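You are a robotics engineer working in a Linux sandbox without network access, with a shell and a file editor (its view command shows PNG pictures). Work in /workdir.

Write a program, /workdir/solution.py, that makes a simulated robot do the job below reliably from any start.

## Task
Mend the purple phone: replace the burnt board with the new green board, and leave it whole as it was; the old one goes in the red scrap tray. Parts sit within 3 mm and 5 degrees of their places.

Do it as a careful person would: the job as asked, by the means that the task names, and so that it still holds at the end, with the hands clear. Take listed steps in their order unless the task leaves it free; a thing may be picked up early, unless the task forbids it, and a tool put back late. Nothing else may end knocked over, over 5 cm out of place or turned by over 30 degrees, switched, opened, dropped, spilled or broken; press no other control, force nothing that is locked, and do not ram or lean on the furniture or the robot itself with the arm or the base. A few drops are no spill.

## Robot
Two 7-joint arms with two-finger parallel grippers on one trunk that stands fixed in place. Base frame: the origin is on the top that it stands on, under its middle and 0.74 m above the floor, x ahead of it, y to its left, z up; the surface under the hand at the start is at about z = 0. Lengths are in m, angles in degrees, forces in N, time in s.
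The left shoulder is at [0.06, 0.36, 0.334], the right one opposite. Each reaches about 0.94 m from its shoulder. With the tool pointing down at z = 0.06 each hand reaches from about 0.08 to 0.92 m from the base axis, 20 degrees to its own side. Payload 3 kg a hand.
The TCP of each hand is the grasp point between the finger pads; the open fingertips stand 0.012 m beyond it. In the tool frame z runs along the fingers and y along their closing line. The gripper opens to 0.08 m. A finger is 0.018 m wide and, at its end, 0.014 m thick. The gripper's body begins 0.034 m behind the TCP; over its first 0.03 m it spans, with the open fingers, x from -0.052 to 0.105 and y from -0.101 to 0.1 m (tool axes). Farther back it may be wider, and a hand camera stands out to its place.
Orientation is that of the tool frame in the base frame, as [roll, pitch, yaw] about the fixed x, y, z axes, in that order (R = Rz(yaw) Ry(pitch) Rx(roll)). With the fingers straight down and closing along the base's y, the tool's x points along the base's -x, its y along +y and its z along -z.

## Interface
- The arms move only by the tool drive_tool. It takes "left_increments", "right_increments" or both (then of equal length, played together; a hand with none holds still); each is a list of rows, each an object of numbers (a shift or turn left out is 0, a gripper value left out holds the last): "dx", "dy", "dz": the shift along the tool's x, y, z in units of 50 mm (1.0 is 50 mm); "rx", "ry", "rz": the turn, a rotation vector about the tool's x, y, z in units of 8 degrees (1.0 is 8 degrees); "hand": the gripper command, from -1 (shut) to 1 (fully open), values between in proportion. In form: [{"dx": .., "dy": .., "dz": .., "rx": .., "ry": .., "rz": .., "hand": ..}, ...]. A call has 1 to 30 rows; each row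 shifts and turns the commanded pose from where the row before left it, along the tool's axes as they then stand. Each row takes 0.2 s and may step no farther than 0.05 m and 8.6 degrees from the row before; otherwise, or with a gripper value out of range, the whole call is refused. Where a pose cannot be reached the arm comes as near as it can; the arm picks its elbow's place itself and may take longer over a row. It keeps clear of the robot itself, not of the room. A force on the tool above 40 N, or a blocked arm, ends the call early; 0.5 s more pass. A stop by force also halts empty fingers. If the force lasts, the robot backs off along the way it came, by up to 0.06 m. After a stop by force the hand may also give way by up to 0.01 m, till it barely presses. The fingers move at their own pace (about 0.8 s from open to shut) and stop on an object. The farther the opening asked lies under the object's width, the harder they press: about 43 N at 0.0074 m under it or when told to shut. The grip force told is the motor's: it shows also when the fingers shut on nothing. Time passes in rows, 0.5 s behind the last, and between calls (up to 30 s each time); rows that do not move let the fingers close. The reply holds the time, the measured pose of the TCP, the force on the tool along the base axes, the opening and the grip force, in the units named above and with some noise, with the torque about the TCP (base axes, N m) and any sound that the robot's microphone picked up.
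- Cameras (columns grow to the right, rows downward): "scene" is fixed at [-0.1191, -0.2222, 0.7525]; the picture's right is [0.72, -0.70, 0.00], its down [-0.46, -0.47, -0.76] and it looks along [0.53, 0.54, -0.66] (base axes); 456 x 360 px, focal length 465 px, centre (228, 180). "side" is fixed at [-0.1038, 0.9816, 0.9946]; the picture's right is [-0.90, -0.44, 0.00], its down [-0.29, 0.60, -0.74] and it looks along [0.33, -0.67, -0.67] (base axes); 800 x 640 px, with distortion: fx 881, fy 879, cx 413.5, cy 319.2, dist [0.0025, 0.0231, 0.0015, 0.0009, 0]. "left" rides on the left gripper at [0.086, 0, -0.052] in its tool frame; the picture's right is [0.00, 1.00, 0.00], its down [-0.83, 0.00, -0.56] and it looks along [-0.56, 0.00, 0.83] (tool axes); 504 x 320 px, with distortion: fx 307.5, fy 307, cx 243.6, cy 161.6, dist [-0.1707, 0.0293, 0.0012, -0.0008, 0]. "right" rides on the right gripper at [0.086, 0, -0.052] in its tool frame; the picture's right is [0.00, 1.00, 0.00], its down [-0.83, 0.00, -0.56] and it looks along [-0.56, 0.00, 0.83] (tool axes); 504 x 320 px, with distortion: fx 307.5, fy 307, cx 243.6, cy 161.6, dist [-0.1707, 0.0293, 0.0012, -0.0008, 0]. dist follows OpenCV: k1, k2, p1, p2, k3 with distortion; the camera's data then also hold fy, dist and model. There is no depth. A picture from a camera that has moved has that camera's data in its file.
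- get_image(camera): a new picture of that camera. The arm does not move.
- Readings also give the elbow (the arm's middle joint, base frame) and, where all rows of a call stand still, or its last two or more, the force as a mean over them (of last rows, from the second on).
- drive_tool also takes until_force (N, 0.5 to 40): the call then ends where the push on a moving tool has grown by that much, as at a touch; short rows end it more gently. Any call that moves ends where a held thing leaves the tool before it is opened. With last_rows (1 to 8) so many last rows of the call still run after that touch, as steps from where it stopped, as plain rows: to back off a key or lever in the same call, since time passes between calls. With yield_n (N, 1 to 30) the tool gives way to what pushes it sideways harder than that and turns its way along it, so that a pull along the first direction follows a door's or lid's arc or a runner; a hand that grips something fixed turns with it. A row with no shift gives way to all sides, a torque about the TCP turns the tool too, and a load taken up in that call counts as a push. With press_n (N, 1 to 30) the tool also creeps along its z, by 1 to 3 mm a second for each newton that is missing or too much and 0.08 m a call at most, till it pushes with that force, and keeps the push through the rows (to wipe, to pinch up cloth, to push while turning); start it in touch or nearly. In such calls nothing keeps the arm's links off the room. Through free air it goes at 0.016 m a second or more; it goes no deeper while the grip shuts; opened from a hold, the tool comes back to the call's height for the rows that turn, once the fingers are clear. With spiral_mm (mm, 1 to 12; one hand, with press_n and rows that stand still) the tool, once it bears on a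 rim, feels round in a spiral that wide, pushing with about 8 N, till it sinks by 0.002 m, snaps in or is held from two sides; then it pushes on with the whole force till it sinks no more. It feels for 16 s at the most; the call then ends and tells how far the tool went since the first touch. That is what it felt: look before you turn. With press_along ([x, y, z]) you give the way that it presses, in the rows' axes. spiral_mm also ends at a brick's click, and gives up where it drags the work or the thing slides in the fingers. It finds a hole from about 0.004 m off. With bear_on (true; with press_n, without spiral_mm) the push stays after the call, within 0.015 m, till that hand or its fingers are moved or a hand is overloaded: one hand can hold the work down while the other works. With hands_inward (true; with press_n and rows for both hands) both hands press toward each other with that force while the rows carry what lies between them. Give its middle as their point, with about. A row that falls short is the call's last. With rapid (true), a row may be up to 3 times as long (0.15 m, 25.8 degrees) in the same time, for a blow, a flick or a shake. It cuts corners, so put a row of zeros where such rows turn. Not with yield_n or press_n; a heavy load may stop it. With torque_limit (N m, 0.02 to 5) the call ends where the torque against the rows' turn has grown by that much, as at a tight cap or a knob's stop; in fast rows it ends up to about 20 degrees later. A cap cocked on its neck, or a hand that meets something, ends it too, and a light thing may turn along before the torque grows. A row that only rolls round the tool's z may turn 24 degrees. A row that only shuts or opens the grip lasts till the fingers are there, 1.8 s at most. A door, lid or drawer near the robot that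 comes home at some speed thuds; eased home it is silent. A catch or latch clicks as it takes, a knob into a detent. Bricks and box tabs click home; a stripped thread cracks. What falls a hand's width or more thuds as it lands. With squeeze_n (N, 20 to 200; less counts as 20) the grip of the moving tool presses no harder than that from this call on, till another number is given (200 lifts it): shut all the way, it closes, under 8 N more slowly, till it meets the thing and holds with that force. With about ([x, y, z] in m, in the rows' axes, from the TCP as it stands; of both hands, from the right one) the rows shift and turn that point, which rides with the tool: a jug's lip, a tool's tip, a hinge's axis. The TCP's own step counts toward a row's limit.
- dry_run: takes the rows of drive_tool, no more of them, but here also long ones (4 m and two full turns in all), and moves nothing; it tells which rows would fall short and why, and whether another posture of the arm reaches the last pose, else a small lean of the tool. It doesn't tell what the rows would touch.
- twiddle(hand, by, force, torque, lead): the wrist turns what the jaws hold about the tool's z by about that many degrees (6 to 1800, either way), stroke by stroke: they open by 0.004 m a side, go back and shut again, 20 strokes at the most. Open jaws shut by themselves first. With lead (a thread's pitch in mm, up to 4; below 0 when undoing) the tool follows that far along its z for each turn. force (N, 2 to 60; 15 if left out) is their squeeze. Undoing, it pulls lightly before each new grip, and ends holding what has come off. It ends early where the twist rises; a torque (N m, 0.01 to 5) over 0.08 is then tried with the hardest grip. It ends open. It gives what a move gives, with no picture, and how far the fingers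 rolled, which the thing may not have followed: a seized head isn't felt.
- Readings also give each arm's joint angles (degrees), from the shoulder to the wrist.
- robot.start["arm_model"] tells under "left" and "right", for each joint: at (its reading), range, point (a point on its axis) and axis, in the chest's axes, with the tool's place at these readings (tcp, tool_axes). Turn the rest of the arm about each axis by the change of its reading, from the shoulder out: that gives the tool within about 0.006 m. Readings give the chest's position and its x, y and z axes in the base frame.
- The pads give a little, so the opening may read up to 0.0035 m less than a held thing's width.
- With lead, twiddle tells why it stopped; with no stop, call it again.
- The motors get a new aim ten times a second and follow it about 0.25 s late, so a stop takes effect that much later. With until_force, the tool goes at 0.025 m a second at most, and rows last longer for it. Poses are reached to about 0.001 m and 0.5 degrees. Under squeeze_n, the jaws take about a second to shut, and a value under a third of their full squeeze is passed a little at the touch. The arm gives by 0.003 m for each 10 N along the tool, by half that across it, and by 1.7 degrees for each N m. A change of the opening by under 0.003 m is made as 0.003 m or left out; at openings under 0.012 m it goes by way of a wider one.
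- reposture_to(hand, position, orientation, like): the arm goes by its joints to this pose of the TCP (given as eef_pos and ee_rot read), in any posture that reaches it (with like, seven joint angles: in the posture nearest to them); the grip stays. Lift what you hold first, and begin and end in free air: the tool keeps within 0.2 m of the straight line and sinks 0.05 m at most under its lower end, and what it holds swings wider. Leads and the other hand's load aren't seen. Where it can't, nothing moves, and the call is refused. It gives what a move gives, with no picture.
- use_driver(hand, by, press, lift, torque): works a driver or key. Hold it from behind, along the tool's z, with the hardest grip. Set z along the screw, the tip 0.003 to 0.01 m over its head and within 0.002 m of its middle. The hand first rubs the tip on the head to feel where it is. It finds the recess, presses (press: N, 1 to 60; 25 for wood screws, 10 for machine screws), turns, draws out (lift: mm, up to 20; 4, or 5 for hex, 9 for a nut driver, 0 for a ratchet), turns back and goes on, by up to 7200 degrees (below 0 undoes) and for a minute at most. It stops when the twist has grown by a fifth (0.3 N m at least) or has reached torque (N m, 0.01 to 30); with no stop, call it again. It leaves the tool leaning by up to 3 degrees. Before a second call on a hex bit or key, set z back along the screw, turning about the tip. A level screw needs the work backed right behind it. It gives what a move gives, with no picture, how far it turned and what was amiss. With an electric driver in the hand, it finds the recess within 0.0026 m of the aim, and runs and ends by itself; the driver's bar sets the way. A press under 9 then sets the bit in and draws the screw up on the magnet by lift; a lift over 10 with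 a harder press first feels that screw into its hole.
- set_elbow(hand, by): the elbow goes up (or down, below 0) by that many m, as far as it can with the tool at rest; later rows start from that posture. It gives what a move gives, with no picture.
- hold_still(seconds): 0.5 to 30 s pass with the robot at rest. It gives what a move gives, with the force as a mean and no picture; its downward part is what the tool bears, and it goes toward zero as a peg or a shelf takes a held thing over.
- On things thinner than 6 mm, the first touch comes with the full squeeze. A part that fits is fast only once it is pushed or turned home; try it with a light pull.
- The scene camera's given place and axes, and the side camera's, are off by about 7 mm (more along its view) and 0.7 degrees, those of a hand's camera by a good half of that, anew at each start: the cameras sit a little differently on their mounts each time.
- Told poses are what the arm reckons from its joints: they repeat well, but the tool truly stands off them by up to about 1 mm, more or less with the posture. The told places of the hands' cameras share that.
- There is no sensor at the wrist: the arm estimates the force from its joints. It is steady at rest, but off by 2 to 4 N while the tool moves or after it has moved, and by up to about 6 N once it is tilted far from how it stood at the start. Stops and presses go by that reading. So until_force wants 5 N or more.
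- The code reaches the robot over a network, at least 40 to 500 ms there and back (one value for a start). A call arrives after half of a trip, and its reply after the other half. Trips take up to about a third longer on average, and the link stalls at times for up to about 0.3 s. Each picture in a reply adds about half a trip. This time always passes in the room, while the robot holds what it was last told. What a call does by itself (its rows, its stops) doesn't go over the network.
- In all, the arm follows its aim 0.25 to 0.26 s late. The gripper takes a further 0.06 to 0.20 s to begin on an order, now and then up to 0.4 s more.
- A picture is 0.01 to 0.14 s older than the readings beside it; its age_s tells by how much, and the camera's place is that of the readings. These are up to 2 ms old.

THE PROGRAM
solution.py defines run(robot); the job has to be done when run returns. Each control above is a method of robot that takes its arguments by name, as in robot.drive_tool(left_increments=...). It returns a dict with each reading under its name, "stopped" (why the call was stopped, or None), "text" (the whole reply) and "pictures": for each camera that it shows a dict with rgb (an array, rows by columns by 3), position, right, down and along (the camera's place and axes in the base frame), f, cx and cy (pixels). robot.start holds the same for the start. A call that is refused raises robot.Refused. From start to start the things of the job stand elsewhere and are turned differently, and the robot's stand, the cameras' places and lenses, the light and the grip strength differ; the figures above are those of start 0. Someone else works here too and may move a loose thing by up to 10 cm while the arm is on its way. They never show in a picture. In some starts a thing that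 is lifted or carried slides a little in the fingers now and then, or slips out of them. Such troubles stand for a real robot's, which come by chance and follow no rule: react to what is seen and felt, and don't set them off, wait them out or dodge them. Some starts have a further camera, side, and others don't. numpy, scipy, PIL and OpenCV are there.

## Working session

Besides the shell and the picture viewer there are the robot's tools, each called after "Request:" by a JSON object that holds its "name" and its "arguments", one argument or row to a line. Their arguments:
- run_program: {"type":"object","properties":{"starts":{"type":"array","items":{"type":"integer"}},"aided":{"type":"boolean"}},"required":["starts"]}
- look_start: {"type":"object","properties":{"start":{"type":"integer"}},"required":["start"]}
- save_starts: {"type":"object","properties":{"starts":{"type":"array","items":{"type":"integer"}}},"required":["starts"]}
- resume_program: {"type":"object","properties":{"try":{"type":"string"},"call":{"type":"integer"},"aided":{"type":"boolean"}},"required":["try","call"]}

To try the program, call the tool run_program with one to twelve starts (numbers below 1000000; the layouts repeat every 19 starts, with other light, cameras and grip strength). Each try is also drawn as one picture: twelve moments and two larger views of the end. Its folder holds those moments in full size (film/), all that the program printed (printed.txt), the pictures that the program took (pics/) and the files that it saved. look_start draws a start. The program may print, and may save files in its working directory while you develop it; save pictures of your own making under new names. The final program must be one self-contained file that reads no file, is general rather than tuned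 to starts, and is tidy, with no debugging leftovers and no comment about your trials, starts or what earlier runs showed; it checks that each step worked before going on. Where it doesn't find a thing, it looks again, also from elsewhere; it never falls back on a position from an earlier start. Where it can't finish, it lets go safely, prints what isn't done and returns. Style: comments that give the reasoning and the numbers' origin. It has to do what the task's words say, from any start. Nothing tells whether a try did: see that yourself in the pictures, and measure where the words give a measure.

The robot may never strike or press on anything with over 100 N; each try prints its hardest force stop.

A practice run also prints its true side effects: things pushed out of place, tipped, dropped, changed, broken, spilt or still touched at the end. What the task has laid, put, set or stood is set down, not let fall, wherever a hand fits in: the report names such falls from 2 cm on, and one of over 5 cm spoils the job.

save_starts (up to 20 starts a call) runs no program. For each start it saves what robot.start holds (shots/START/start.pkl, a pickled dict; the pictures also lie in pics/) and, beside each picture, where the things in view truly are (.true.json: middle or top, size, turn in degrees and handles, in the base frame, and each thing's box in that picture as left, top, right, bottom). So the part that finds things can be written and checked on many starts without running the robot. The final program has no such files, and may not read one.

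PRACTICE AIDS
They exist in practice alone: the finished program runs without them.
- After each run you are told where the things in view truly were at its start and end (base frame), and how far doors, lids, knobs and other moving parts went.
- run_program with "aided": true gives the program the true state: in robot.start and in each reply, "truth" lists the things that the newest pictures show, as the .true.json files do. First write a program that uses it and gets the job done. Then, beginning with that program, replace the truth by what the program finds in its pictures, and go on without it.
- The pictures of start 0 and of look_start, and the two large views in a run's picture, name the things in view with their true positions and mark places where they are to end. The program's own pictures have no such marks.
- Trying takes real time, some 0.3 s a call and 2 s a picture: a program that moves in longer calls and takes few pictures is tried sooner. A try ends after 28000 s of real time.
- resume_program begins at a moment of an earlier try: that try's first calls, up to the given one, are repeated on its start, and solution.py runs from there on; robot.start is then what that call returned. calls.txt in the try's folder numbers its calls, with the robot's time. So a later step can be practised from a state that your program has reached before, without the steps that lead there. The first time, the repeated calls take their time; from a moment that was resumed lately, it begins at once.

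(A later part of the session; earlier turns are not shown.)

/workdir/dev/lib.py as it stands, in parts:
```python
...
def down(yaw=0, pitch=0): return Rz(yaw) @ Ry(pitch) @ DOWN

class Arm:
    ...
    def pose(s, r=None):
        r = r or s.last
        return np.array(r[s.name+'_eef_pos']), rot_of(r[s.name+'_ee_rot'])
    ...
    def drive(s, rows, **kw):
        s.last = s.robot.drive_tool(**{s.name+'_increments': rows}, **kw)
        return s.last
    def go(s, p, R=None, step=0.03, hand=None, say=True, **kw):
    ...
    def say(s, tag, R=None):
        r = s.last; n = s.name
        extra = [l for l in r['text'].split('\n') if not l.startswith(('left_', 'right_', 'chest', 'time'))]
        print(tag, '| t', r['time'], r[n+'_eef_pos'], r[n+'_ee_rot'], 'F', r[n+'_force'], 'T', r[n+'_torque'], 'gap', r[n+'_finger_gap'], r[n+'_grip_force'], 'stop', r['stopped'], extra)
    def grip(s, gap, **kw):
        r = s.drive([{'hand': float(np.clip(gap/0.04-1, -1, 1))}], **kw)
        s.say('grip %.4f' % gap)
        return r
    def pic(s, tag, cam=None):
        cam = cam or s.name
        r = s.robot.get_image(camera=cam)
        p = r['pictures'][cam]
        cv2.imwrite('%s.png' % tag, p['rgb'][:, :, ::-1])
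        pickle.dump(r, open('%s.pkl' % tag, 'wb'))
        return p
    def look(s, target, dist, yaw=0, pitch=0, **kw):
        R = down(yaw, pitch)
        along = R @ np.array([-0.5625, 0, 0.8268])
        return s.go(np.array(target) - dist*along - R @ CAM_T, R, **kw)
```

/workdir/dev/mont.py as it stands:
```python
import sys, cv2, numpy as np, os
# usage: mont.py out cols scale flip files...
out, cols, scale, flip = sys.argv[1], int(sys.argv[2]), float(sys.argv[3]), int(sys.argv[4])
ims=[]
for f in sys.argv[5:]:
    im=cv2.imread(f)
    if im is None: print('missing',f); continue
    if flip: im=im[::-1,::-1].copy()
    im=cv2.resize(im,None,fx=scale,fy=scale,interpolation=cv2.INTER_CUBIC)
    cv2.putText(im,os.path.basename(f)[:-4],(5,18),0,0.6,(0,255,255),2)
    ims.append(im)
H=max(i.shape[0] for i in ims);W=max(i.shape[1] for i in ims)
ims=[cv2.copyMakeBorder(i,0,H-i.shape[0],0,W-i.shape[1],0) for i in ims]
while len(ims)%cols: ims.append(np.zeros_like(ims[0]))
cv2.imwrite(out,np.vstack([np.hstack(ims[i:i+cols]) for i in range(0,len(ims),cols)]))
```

View /workdir/tmp/c.png

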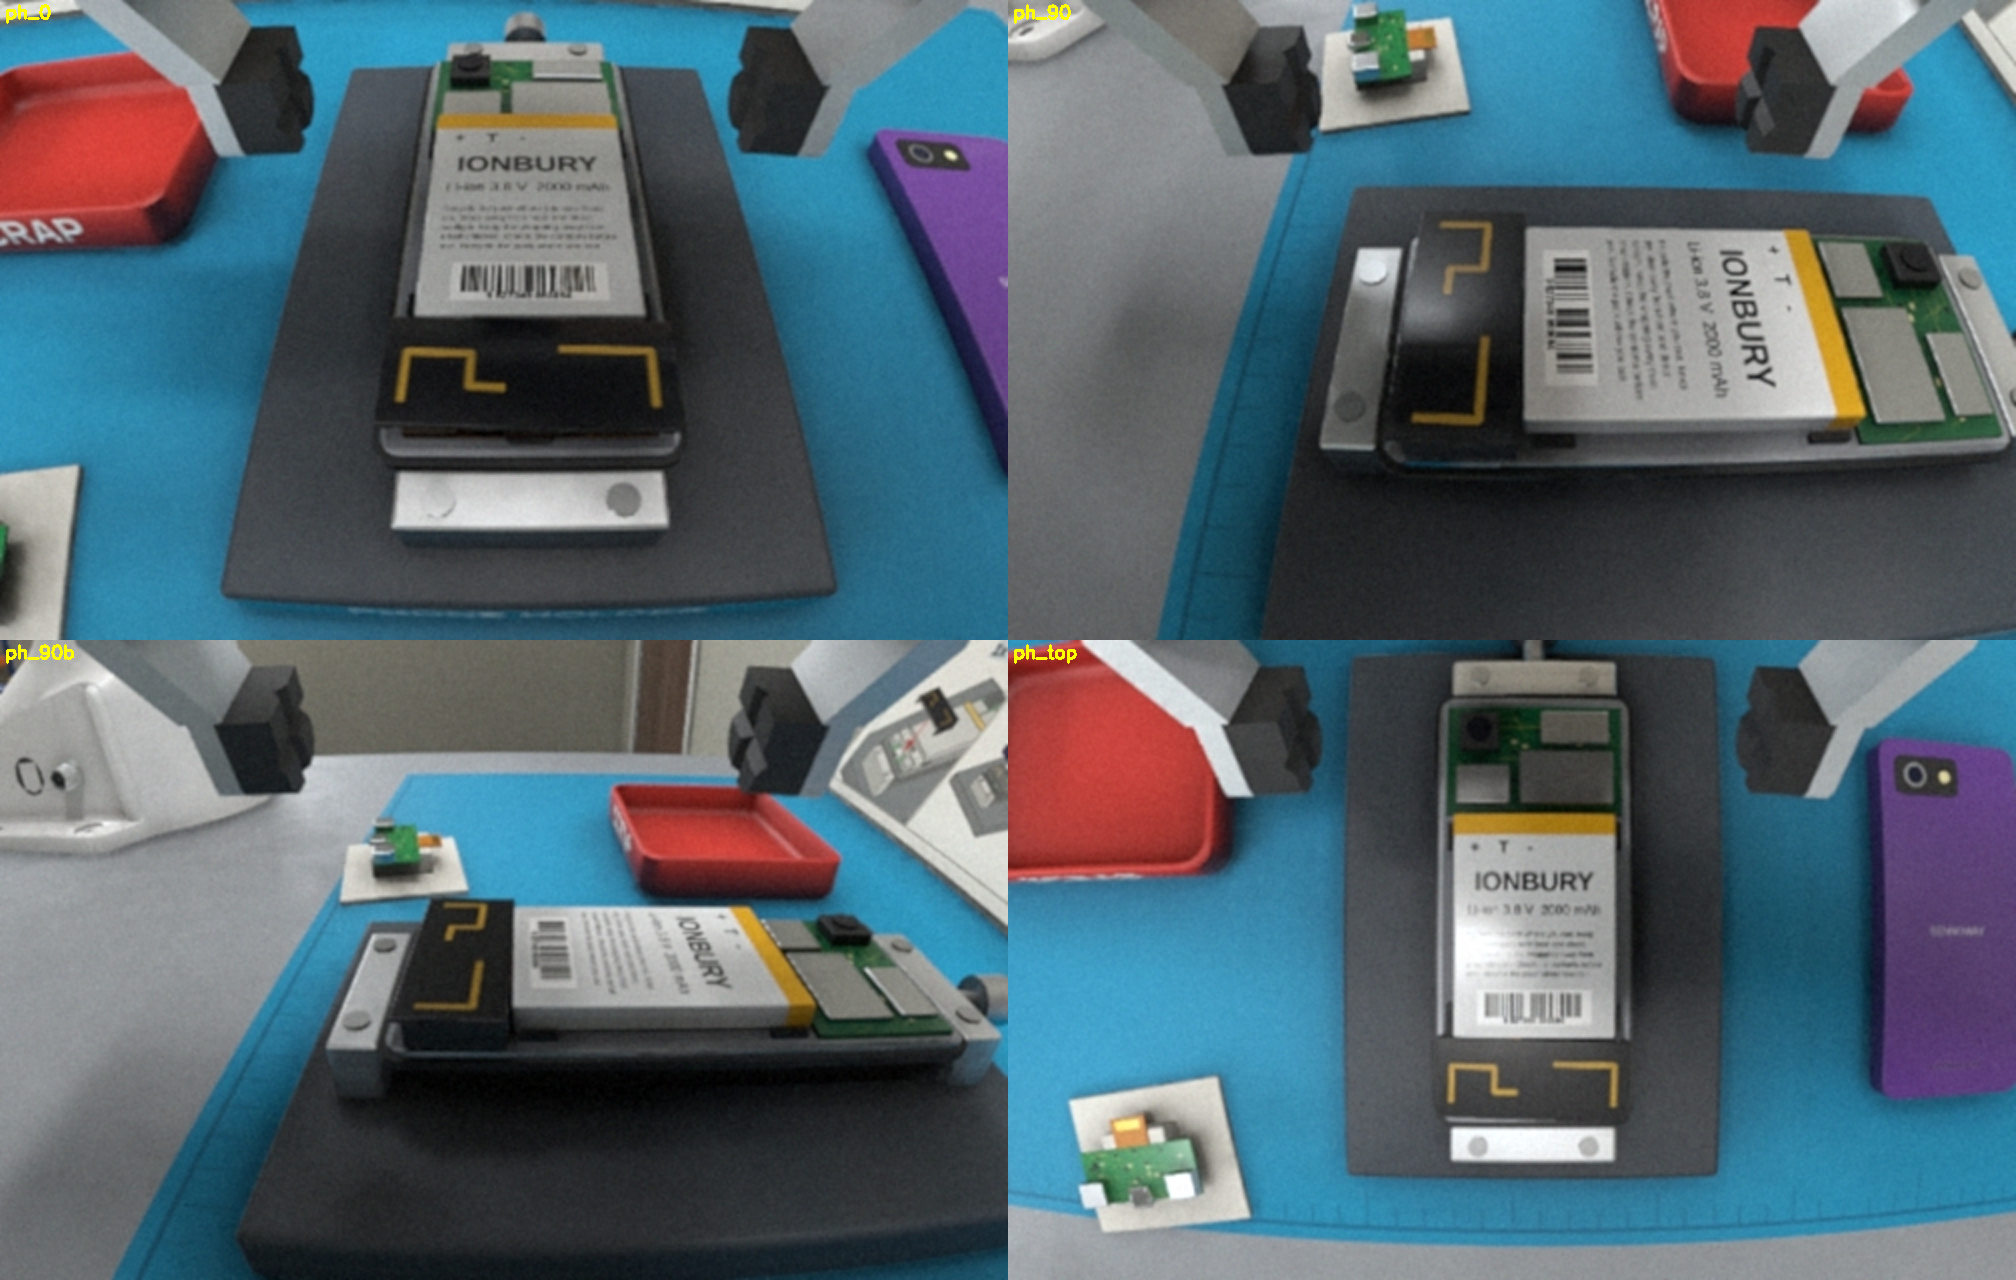

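View /workdir/tmp/d.png

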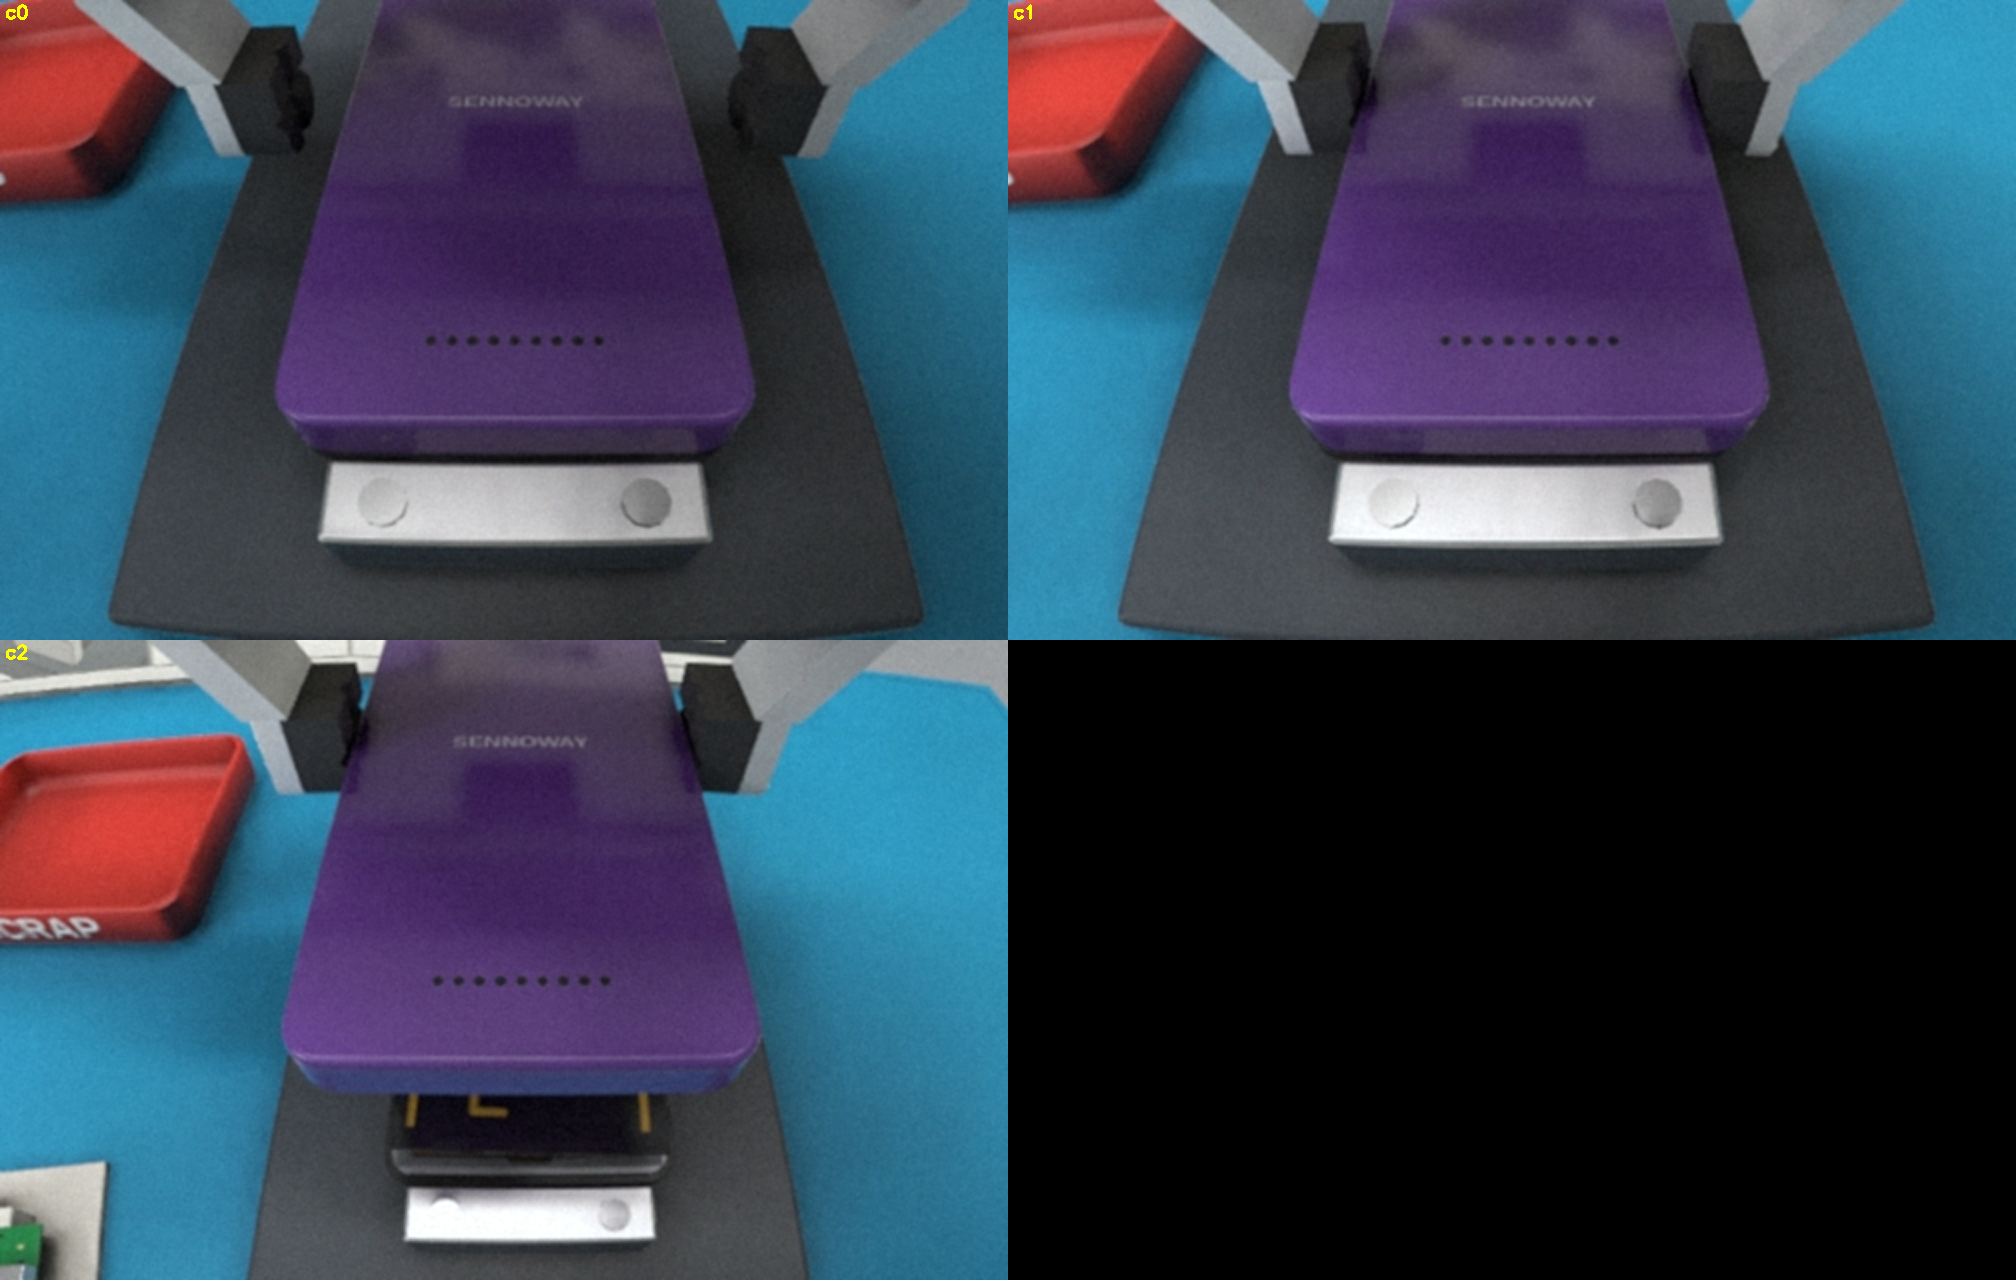

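View /workdir/runs/003_start0/film.png

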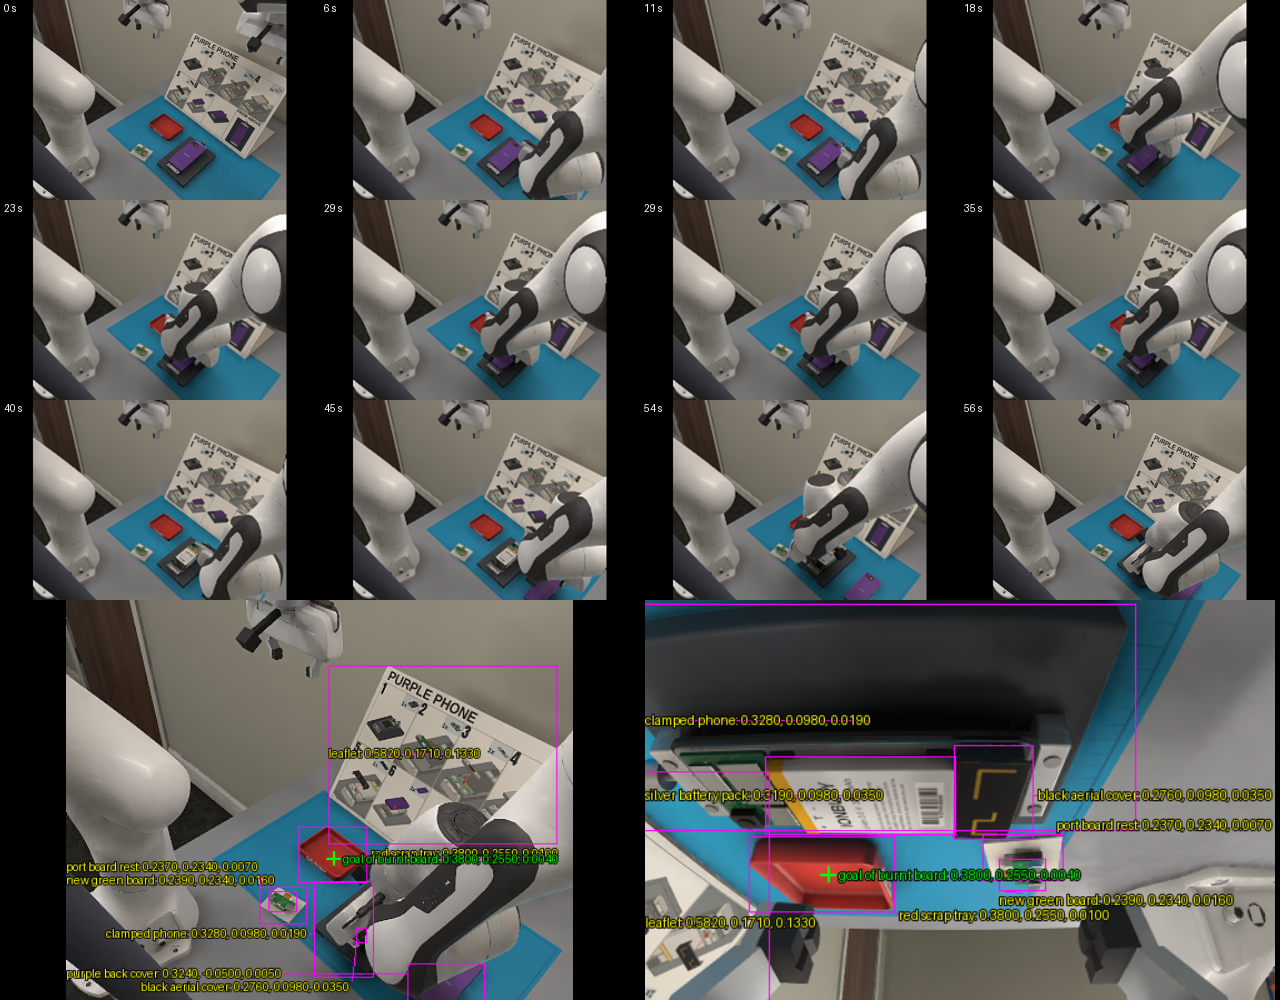

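```bash
cd /workdir; cat >> dev/lib.py <<'EOF'
def truth(r, only=None):
    for t in r.get('truth', []):
        if t['name'] in ('leaflet', 'scrap', 'green battery cell', 'white cell rest'): continue
        print('    T', t['name'], t.get('centre'), t['size'], t['yaw'], t.get('tilt'), t.get('foot_top_z'), {k: v for k, v in t.items() if k not in ('box','name','centre','size','yaw','tilt','foot_top_z')})
def tr(A, name):
    r = A.robot.get_image(camera=A.name)
    for t in r['truth']:
        if name in t['name']: return t
EOF
sed -i "s/if not l.startswith(('left_', 'right_', 'chest', 'time'))/if not l.startswith(('left_', 'right_', 'chest', 'time', 'right joints', 'left joints'))/" dev/lib.py
cat > dev/e3.py <<'EOF'
def take(A, x, y, z, w, tag, sq=30):
    A.go([x, y, 0.08], down(), hand=(w+0.014)/0.04-1)
    A.go([x, y, z], step=0.01)
    A.drive([{}]*3); A.say('still')
    A.grip(0.02, squeeze_n=sq)
    A.pic(tag+'_g')
    for i in range(7):
        A.drive([{'dz': -0.001/0.05}, {}, {}]); A.say('lift')
    A.go([x, y, 0.08], step=0.01)
    A.pic(tag+'_up'); truth(pickle.load(open(tag+'_up.pkl','rb')))
def put(A, x, y, w):
    A.go([x, y, 0.08])
    A.go([x, y, 0.025])
    A.go([x, y, 0.005], until_force=6, step=0.002)
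    A.grip(w+0.012)
    A.go([x, y, 0.08])
def views(A, tag):
    A.go(A.pose()[0], hand=1)
    A.look([0.30, 0.1, 0.035], 0.13, 0, 34); A.pic(tag+'_top')
    truth(pickle.load(open(tag+'_top.pkl','rb')))
    A.look([0.28, 0.1, 0.035], 0.10, 0, 0); A.pic(tag+'_0')
    A.look([0.28, 0.1, 0.035], 0.10, 90, 0); A.pic(tag+'_90')
    A.look([0.28, 0.1, 0.035], 0.12, 90, -25); A.pic(tag+'_90b')
def run(robot):
    A = Arm(robot, 'right')
    take(A, 0.276, 0.098, 0.0438, 0.053, 'aer')
    put(A, 0.22, -0.05, 0.053)
    views(A, 'v1')
    t = tr(A, 'silver battery')
    take(A, t['centre'][0], t['centre'][1], 0.045, 0.044, 'bat')
    put(A, 0.34, -0.14, 0.044)
    views(A, 'v2')
EOF
cat dev/lib.py dev/e3.py > solution.py
```

```text
(no output)
```

Request:
{"name": "resume_program", "arguments": {
  "try": "003_start0",
  "call": 36,
  "aided": true
}}

```text
start 0: the program ran to its end; ended at 142 s after 57 calls; force stops 0; side effects: none; picture: runs/004_start0/film.png
truly, at the start (base frame, m): new green board middle [0.239, 0.234, 0.016], turned -79.0 degrees; purple back cover middle [0.325, 0.1, 0.035], turned -90.0 degrees; scrap top [0.38, 0.255, 0.004], turned -90.0 degrees; leaflet middle [0.582, 0.171, 0.133], turned -93.0 degrees; red scrap tray middle [0.38, 0.255, 0.01], turned -90.0 degrees; clamped phone middle [0.329, 0.1, 0.019], turned -90.0 degrees; port board rest middle [0.237, 0.234, 0.007], turned -79.0 degrees
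truly, at the end (base frame, m): new green board middle [0.239, 0.234, 0.016], turned -79.0 degrees; white speaker bar middle [0.281, 0.097, 0.035], turned -90.0 degrees; silver battery pack middle [0.339, -0.14, 0.003], turned -90.0 degrees; purple back cover middle [0.324, -0.05, 0.005], turned -90.0 degrees; burnt board middle [0.28, 0.097, 0.034], turned -90.0 degrees; scrap top [0.38, 0.255, 0.004], turned -90.0 degrees; clamped phone middle [0.328, 0.098, 0.019], turned -90.0 degrees; port board rest middle [0.237, 0.234, 0.007], turned -79.0 degrees; red scrap tray middle [0.38, 0.255, 0.01], turned -90.0 degrees; leaflet middle [0.582, 0.171, 0.133], turned -93.0 degrees; green battery cell middle [0.286, -0.305, 0.013], turned -90.0 degrees; green battery cell middle [0.248, -0.305, 0.013], turned -90.0 degrees; green battery cell middle [0.324, -0.305, 0.013], turned -90.0 degrees; white cell rest middle [0.305, -0.305, 0.003], turned -90.0 degrees; green battery cell middle [0.362, -0.305, 0.013], turned -90.0 degrees
0.0801] [-179.8, -0.1, 179.8] F [0.1, 0.3, -0.8] T [-0.11, 0.17, -0.05] gap 0.0429 28.5 stop None []
go [ 0.34  -0.14   0.025] | t 123.2 [0.3403, -0.1395, 0.0246] [-179.9, 0.0, 179.8] F [0.1, -0.5, -0.3] T [-0.07, 0.07, 0.2] gap 0.0429 28.6 stop None []
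go [ 0.34  -0.14   0.005] | t 125.6 [0.3399, -0.1398, 0.0127] [-179.8, 0.0, 179.8] F [-0.9, -0.2, 1.6] T [-0.17, 0.01, 0.12] gap 0.0429 28.7 stop stopped in row 8 (right hand): the force on the tool changed by as much as was asked; the commanded pose now lies on the row's line, as far along as the tool got ["stopped in row 8 (right hand): the force on the tool changed by as much as was asked; the commanded pose now lies on the row's line, as far along as the tool got"]
grip 0.0560 | t 126.9 [0.34, -0.1398, 0.0127] [-179.8, 0.0, 179.8] F [-0.7, -0.1, 1.1] T [-0.1, 0.01, 0.11] gap 0.0558 0.0 stop None []
go [ 0.34 -0.14  0.08] | t 128.3 [0.3398, -0.1397, 0.0793] [-179.7, -0.1, 179.8] F [-0.5, -1.0, -1.1] T [0.14, -0.02, -0.15] gap 0.0558 0.1 stop None []
go [ 0.3398 -0.1397  0.0793] | t 130.0 [0.3403, -0.1397, 0.0794] [-179.8, -0.1, 179.8] F [-0.5, -1.0, -1.2] T [0.14, 0.02, -0.19] gap 0.0798 0.0 stop None []
go [0.3417 0.1    0.0738] | t 132.4 [0.3409, 0.1005, 0.0739] [-179.8, -34.1, -179.7] F [0.0, -1.9, -1.2] T [0.11, 0.02, -0.07] gap 0.0798 0.0 stop None []
    T new green board [0.239, 0.234, 0.016] [0.046, 0.032, 0.006] -79.0 0 [0.013, 0.019] {}
    T white speaker bar [0.281, 0.097, 0.035] [0.048, 0.009, 0.005] -90.0 0 [0.032, 0.037] {}
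    T black aerial cover [0.221, -0.051, 0.004] [0.053, 0.022, 0.007] -91.0 0 [0.0, 0.007] {}
    T purple back cover [0.324, -0.05, 0.005] [0.058, 0.126, 0.01] -90.0 0 [0.0, 0.01] {}
    T burnt board [0.28, 0.097, 0.034] [0.046, 0.032, 0.006] -90.0 0 [0.031, 0.037] {}
    T clamped phone [0.328, 0.098, 0.019] [0.12, 0.178, 0.038] -90.0 0 [0.0, 0.038] {}
    T red scrap tray [0.38, 0.255, 0.01] [0.11, 0.085, 0.02] -90.0 0 [0.0, 0.02] {}
    T port board rest [0.237, 0.234, 0.007] [0.064, 0.052, 0.013] -79.0 0 [0.0, 0.013] {}
go [0.3098 0.1    0.0657] | t 134.7 [0.3098, 0.0992, 0.0664] [179.6, 0.3, 179.6] F [0.2, 0.2, 0.4] T [-0.03, -0.03, -0.04] gap 0.0798 0.0 stop None []
go [0.28   0.1298 0.0657] | t 138.6 [0.2805, 0.1301, 0.0652] [-179.9, -0.3, -89.7] F [0.0, -0.4, 0.0] T [0.0, -0.05, -0.03] gap 0.0798 0.1 stop None []
go [0.28   0.0968 0.0856] | t 141.0 [0.2795, 0.0965, 0.0855] [179.6, 25.0, -90.6] F [0.9, 0.8, -0.9] T [0.0, 0.18, 0.01] gap 0.0798 0.1 stop None []
```

```bash
cd /workdir; d=runs/004_start0; grep -v "^    T" $d/printed.txt | cut -c1-190 | grep -v "^go" ; python3 dev/mont.py tmp/c.png 2 2 1 $d/v1_*.png; python3 dev/mont.py tmp/d.png 2 2 1 $d/v2_*.png;  python3 dev/mont.py tmp/e.png 2 2 1 $d/aer*.png $d/bat*.png
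```

```text
still | t 63.1 [0.2762, 0.0975, 0.0444] [179.9, 0.0, 180.0] F [0.4, 0.4, 1.2] T [-0.14, 0.06, -0.01] gap 0.067 0.2 stop None []
grip 0.0200 | t 65.2 [0.2762, 0.0983, 0.0447] [179.8, 0.1, 180.0] F [0.8, 3.9, 0.9] T [-0.1, 0.08, -0.05] gap 0.0525 25.0 stop None []
lift | t 67.2 [0.2763, 0.0982, 0.0447] [179.7, 0.0, 179.9] F [1.0, 4.2, 0.8] T [-0.09, 0.12, -0.05] gap 0.0525 24.8 stop None []
lift | t 68.7 [0.2763, 0.0982, 0.0447] [179.7, 0.0, -180.0] F [1.3, 5.3, -2.4] T [-0.04, 0.12, -0.05] gap 0.0525 25.0 stop None []
lift | t 70.1 [0.2762, 0.098, 0.0448] [179.7, 0.0, -180.0] F [1.2, 5.1, -4.1] T [-0.01, 0.13, -0.05] gap 0.0525 25.4 stop None []
lift | t 71.5 [0.2761, 0.0979, 0.0449] [179.7, 0.0, -180.0] F [0.1, 4.5, -6.1] T [0.03, 0.09, -0.04] gap 0.0525 25.3 stop None []
lift | t 72.9 [0.2766, 0.0976, 0.049] [179.8, 0.1, -180.0] F [-0.4, 0.4, -0.8] T [-0.09, -0.13, -0.08] gap 0.0525 24.9 stop None ['heard: pop']
lift | t 74.3 [0.2767, 0.0974, 0.0504] [179.8, 0.1, -180.0] F [-0.2, 0.1, -1.0] T [0.05, -0.08, -0.11] gap 0.0525 25.2 stop None []
lift | t 75.7 [0.2767, 0.0976, 0.0512] [179.8, 0.1, -180.0] F [-0.1, -0.2, -0.8] T [0.0, 0.05, -0.14] gap 0.0525 25.6 stop None []
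grip 0.0650 | t 84.5 [0.2205, -0.0502, 0.0137] [179.8, 0.1, -180.0] F [1.0, 0.0, 0.6] T [-0.07, 0.06, 0.04] gap 0.0654 0.0 stop None []
still | t 105.6 [0.3188, 0.0983, 0.0453] [-179.6, 0.0, -179.8] F [-0.5, -0.1, 0.8] T [-0.01, -0.11, 0.01] gap 0.0579 0.3 stop None []
grip 0.0200 | t 107.2 [0.3188, 0.0983, 0.0452] [-179.6, 0.0, -179.8] F [-0.5, 0.1, 1.1] T [-0.02, -0.11, -0.01] gap 0.0429 28.9 stop None []
lift | t 109.1 [0.3188, 0.0983, 0.0452] [-179.6, -0.1, -179.8] F [-2.4, -1.8, -0.7] T [0.02, -0.14, 0.0] gap 0.0429 28.9 stop None []
lift | t 110.5 [0.3188, 0.0983, 0.0452] [-179.6, -0.1, -179.8] F [-2.6, -1.8, -3.8] T [0.02, -0.13, 0.01] gap 0.0429 29.1 stop None []
lift | t 111.9 [0.3188, 0.0983, 0.0452] [-179.6, -0.1, -179.8] F [-2.6, -1.6, -7.1] T [0.03, -0.12, -0.01] gap 0.0429 28.7 stop None []
lift | t 113.3 [0.3188, 0.0983, 0.0452] [-179.6, -0.1, -179.8] F [-2.8, -1.6, -10.6] T [0.04, -0.15, 0.01] gap 0.0429 28.9 stop None []
lift | t 114.7 [0.3196, 0.099, 0.0503] [-179.7, 0.0, -179.8] F [0.0, -0.1, -0.6] T [-0.04, -0.06, -0.01] gap 0.0429 29.2 stop None ['heard: pop']
lift | t 116.1 [0.3195, 0.0987, 0.0508] [-179.6, 0.0, -179.8] F [0.1, 0.1, -0.7] T [-0.09, 0.08, -0.08] gap 0.0429 29.0 stop None []
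lift | t 117.5 [0.3196, 0.0989, 0.0516] [-179.6, 0.0, -179.8] F [0.1, 0.1, -1.1] T [-0.01, 0.09, -0.09] gap 0.0429 29.1 stop None []
grip 0.0560 | t 126.9 [0.34, -0.1398, 0.0127] [-179.8, 0.0, 179.8] F [-0.7, -0.1, 1.1] T [-0.1, 0.01, 0.11] gap 0.0558 0.0 stop None []
```

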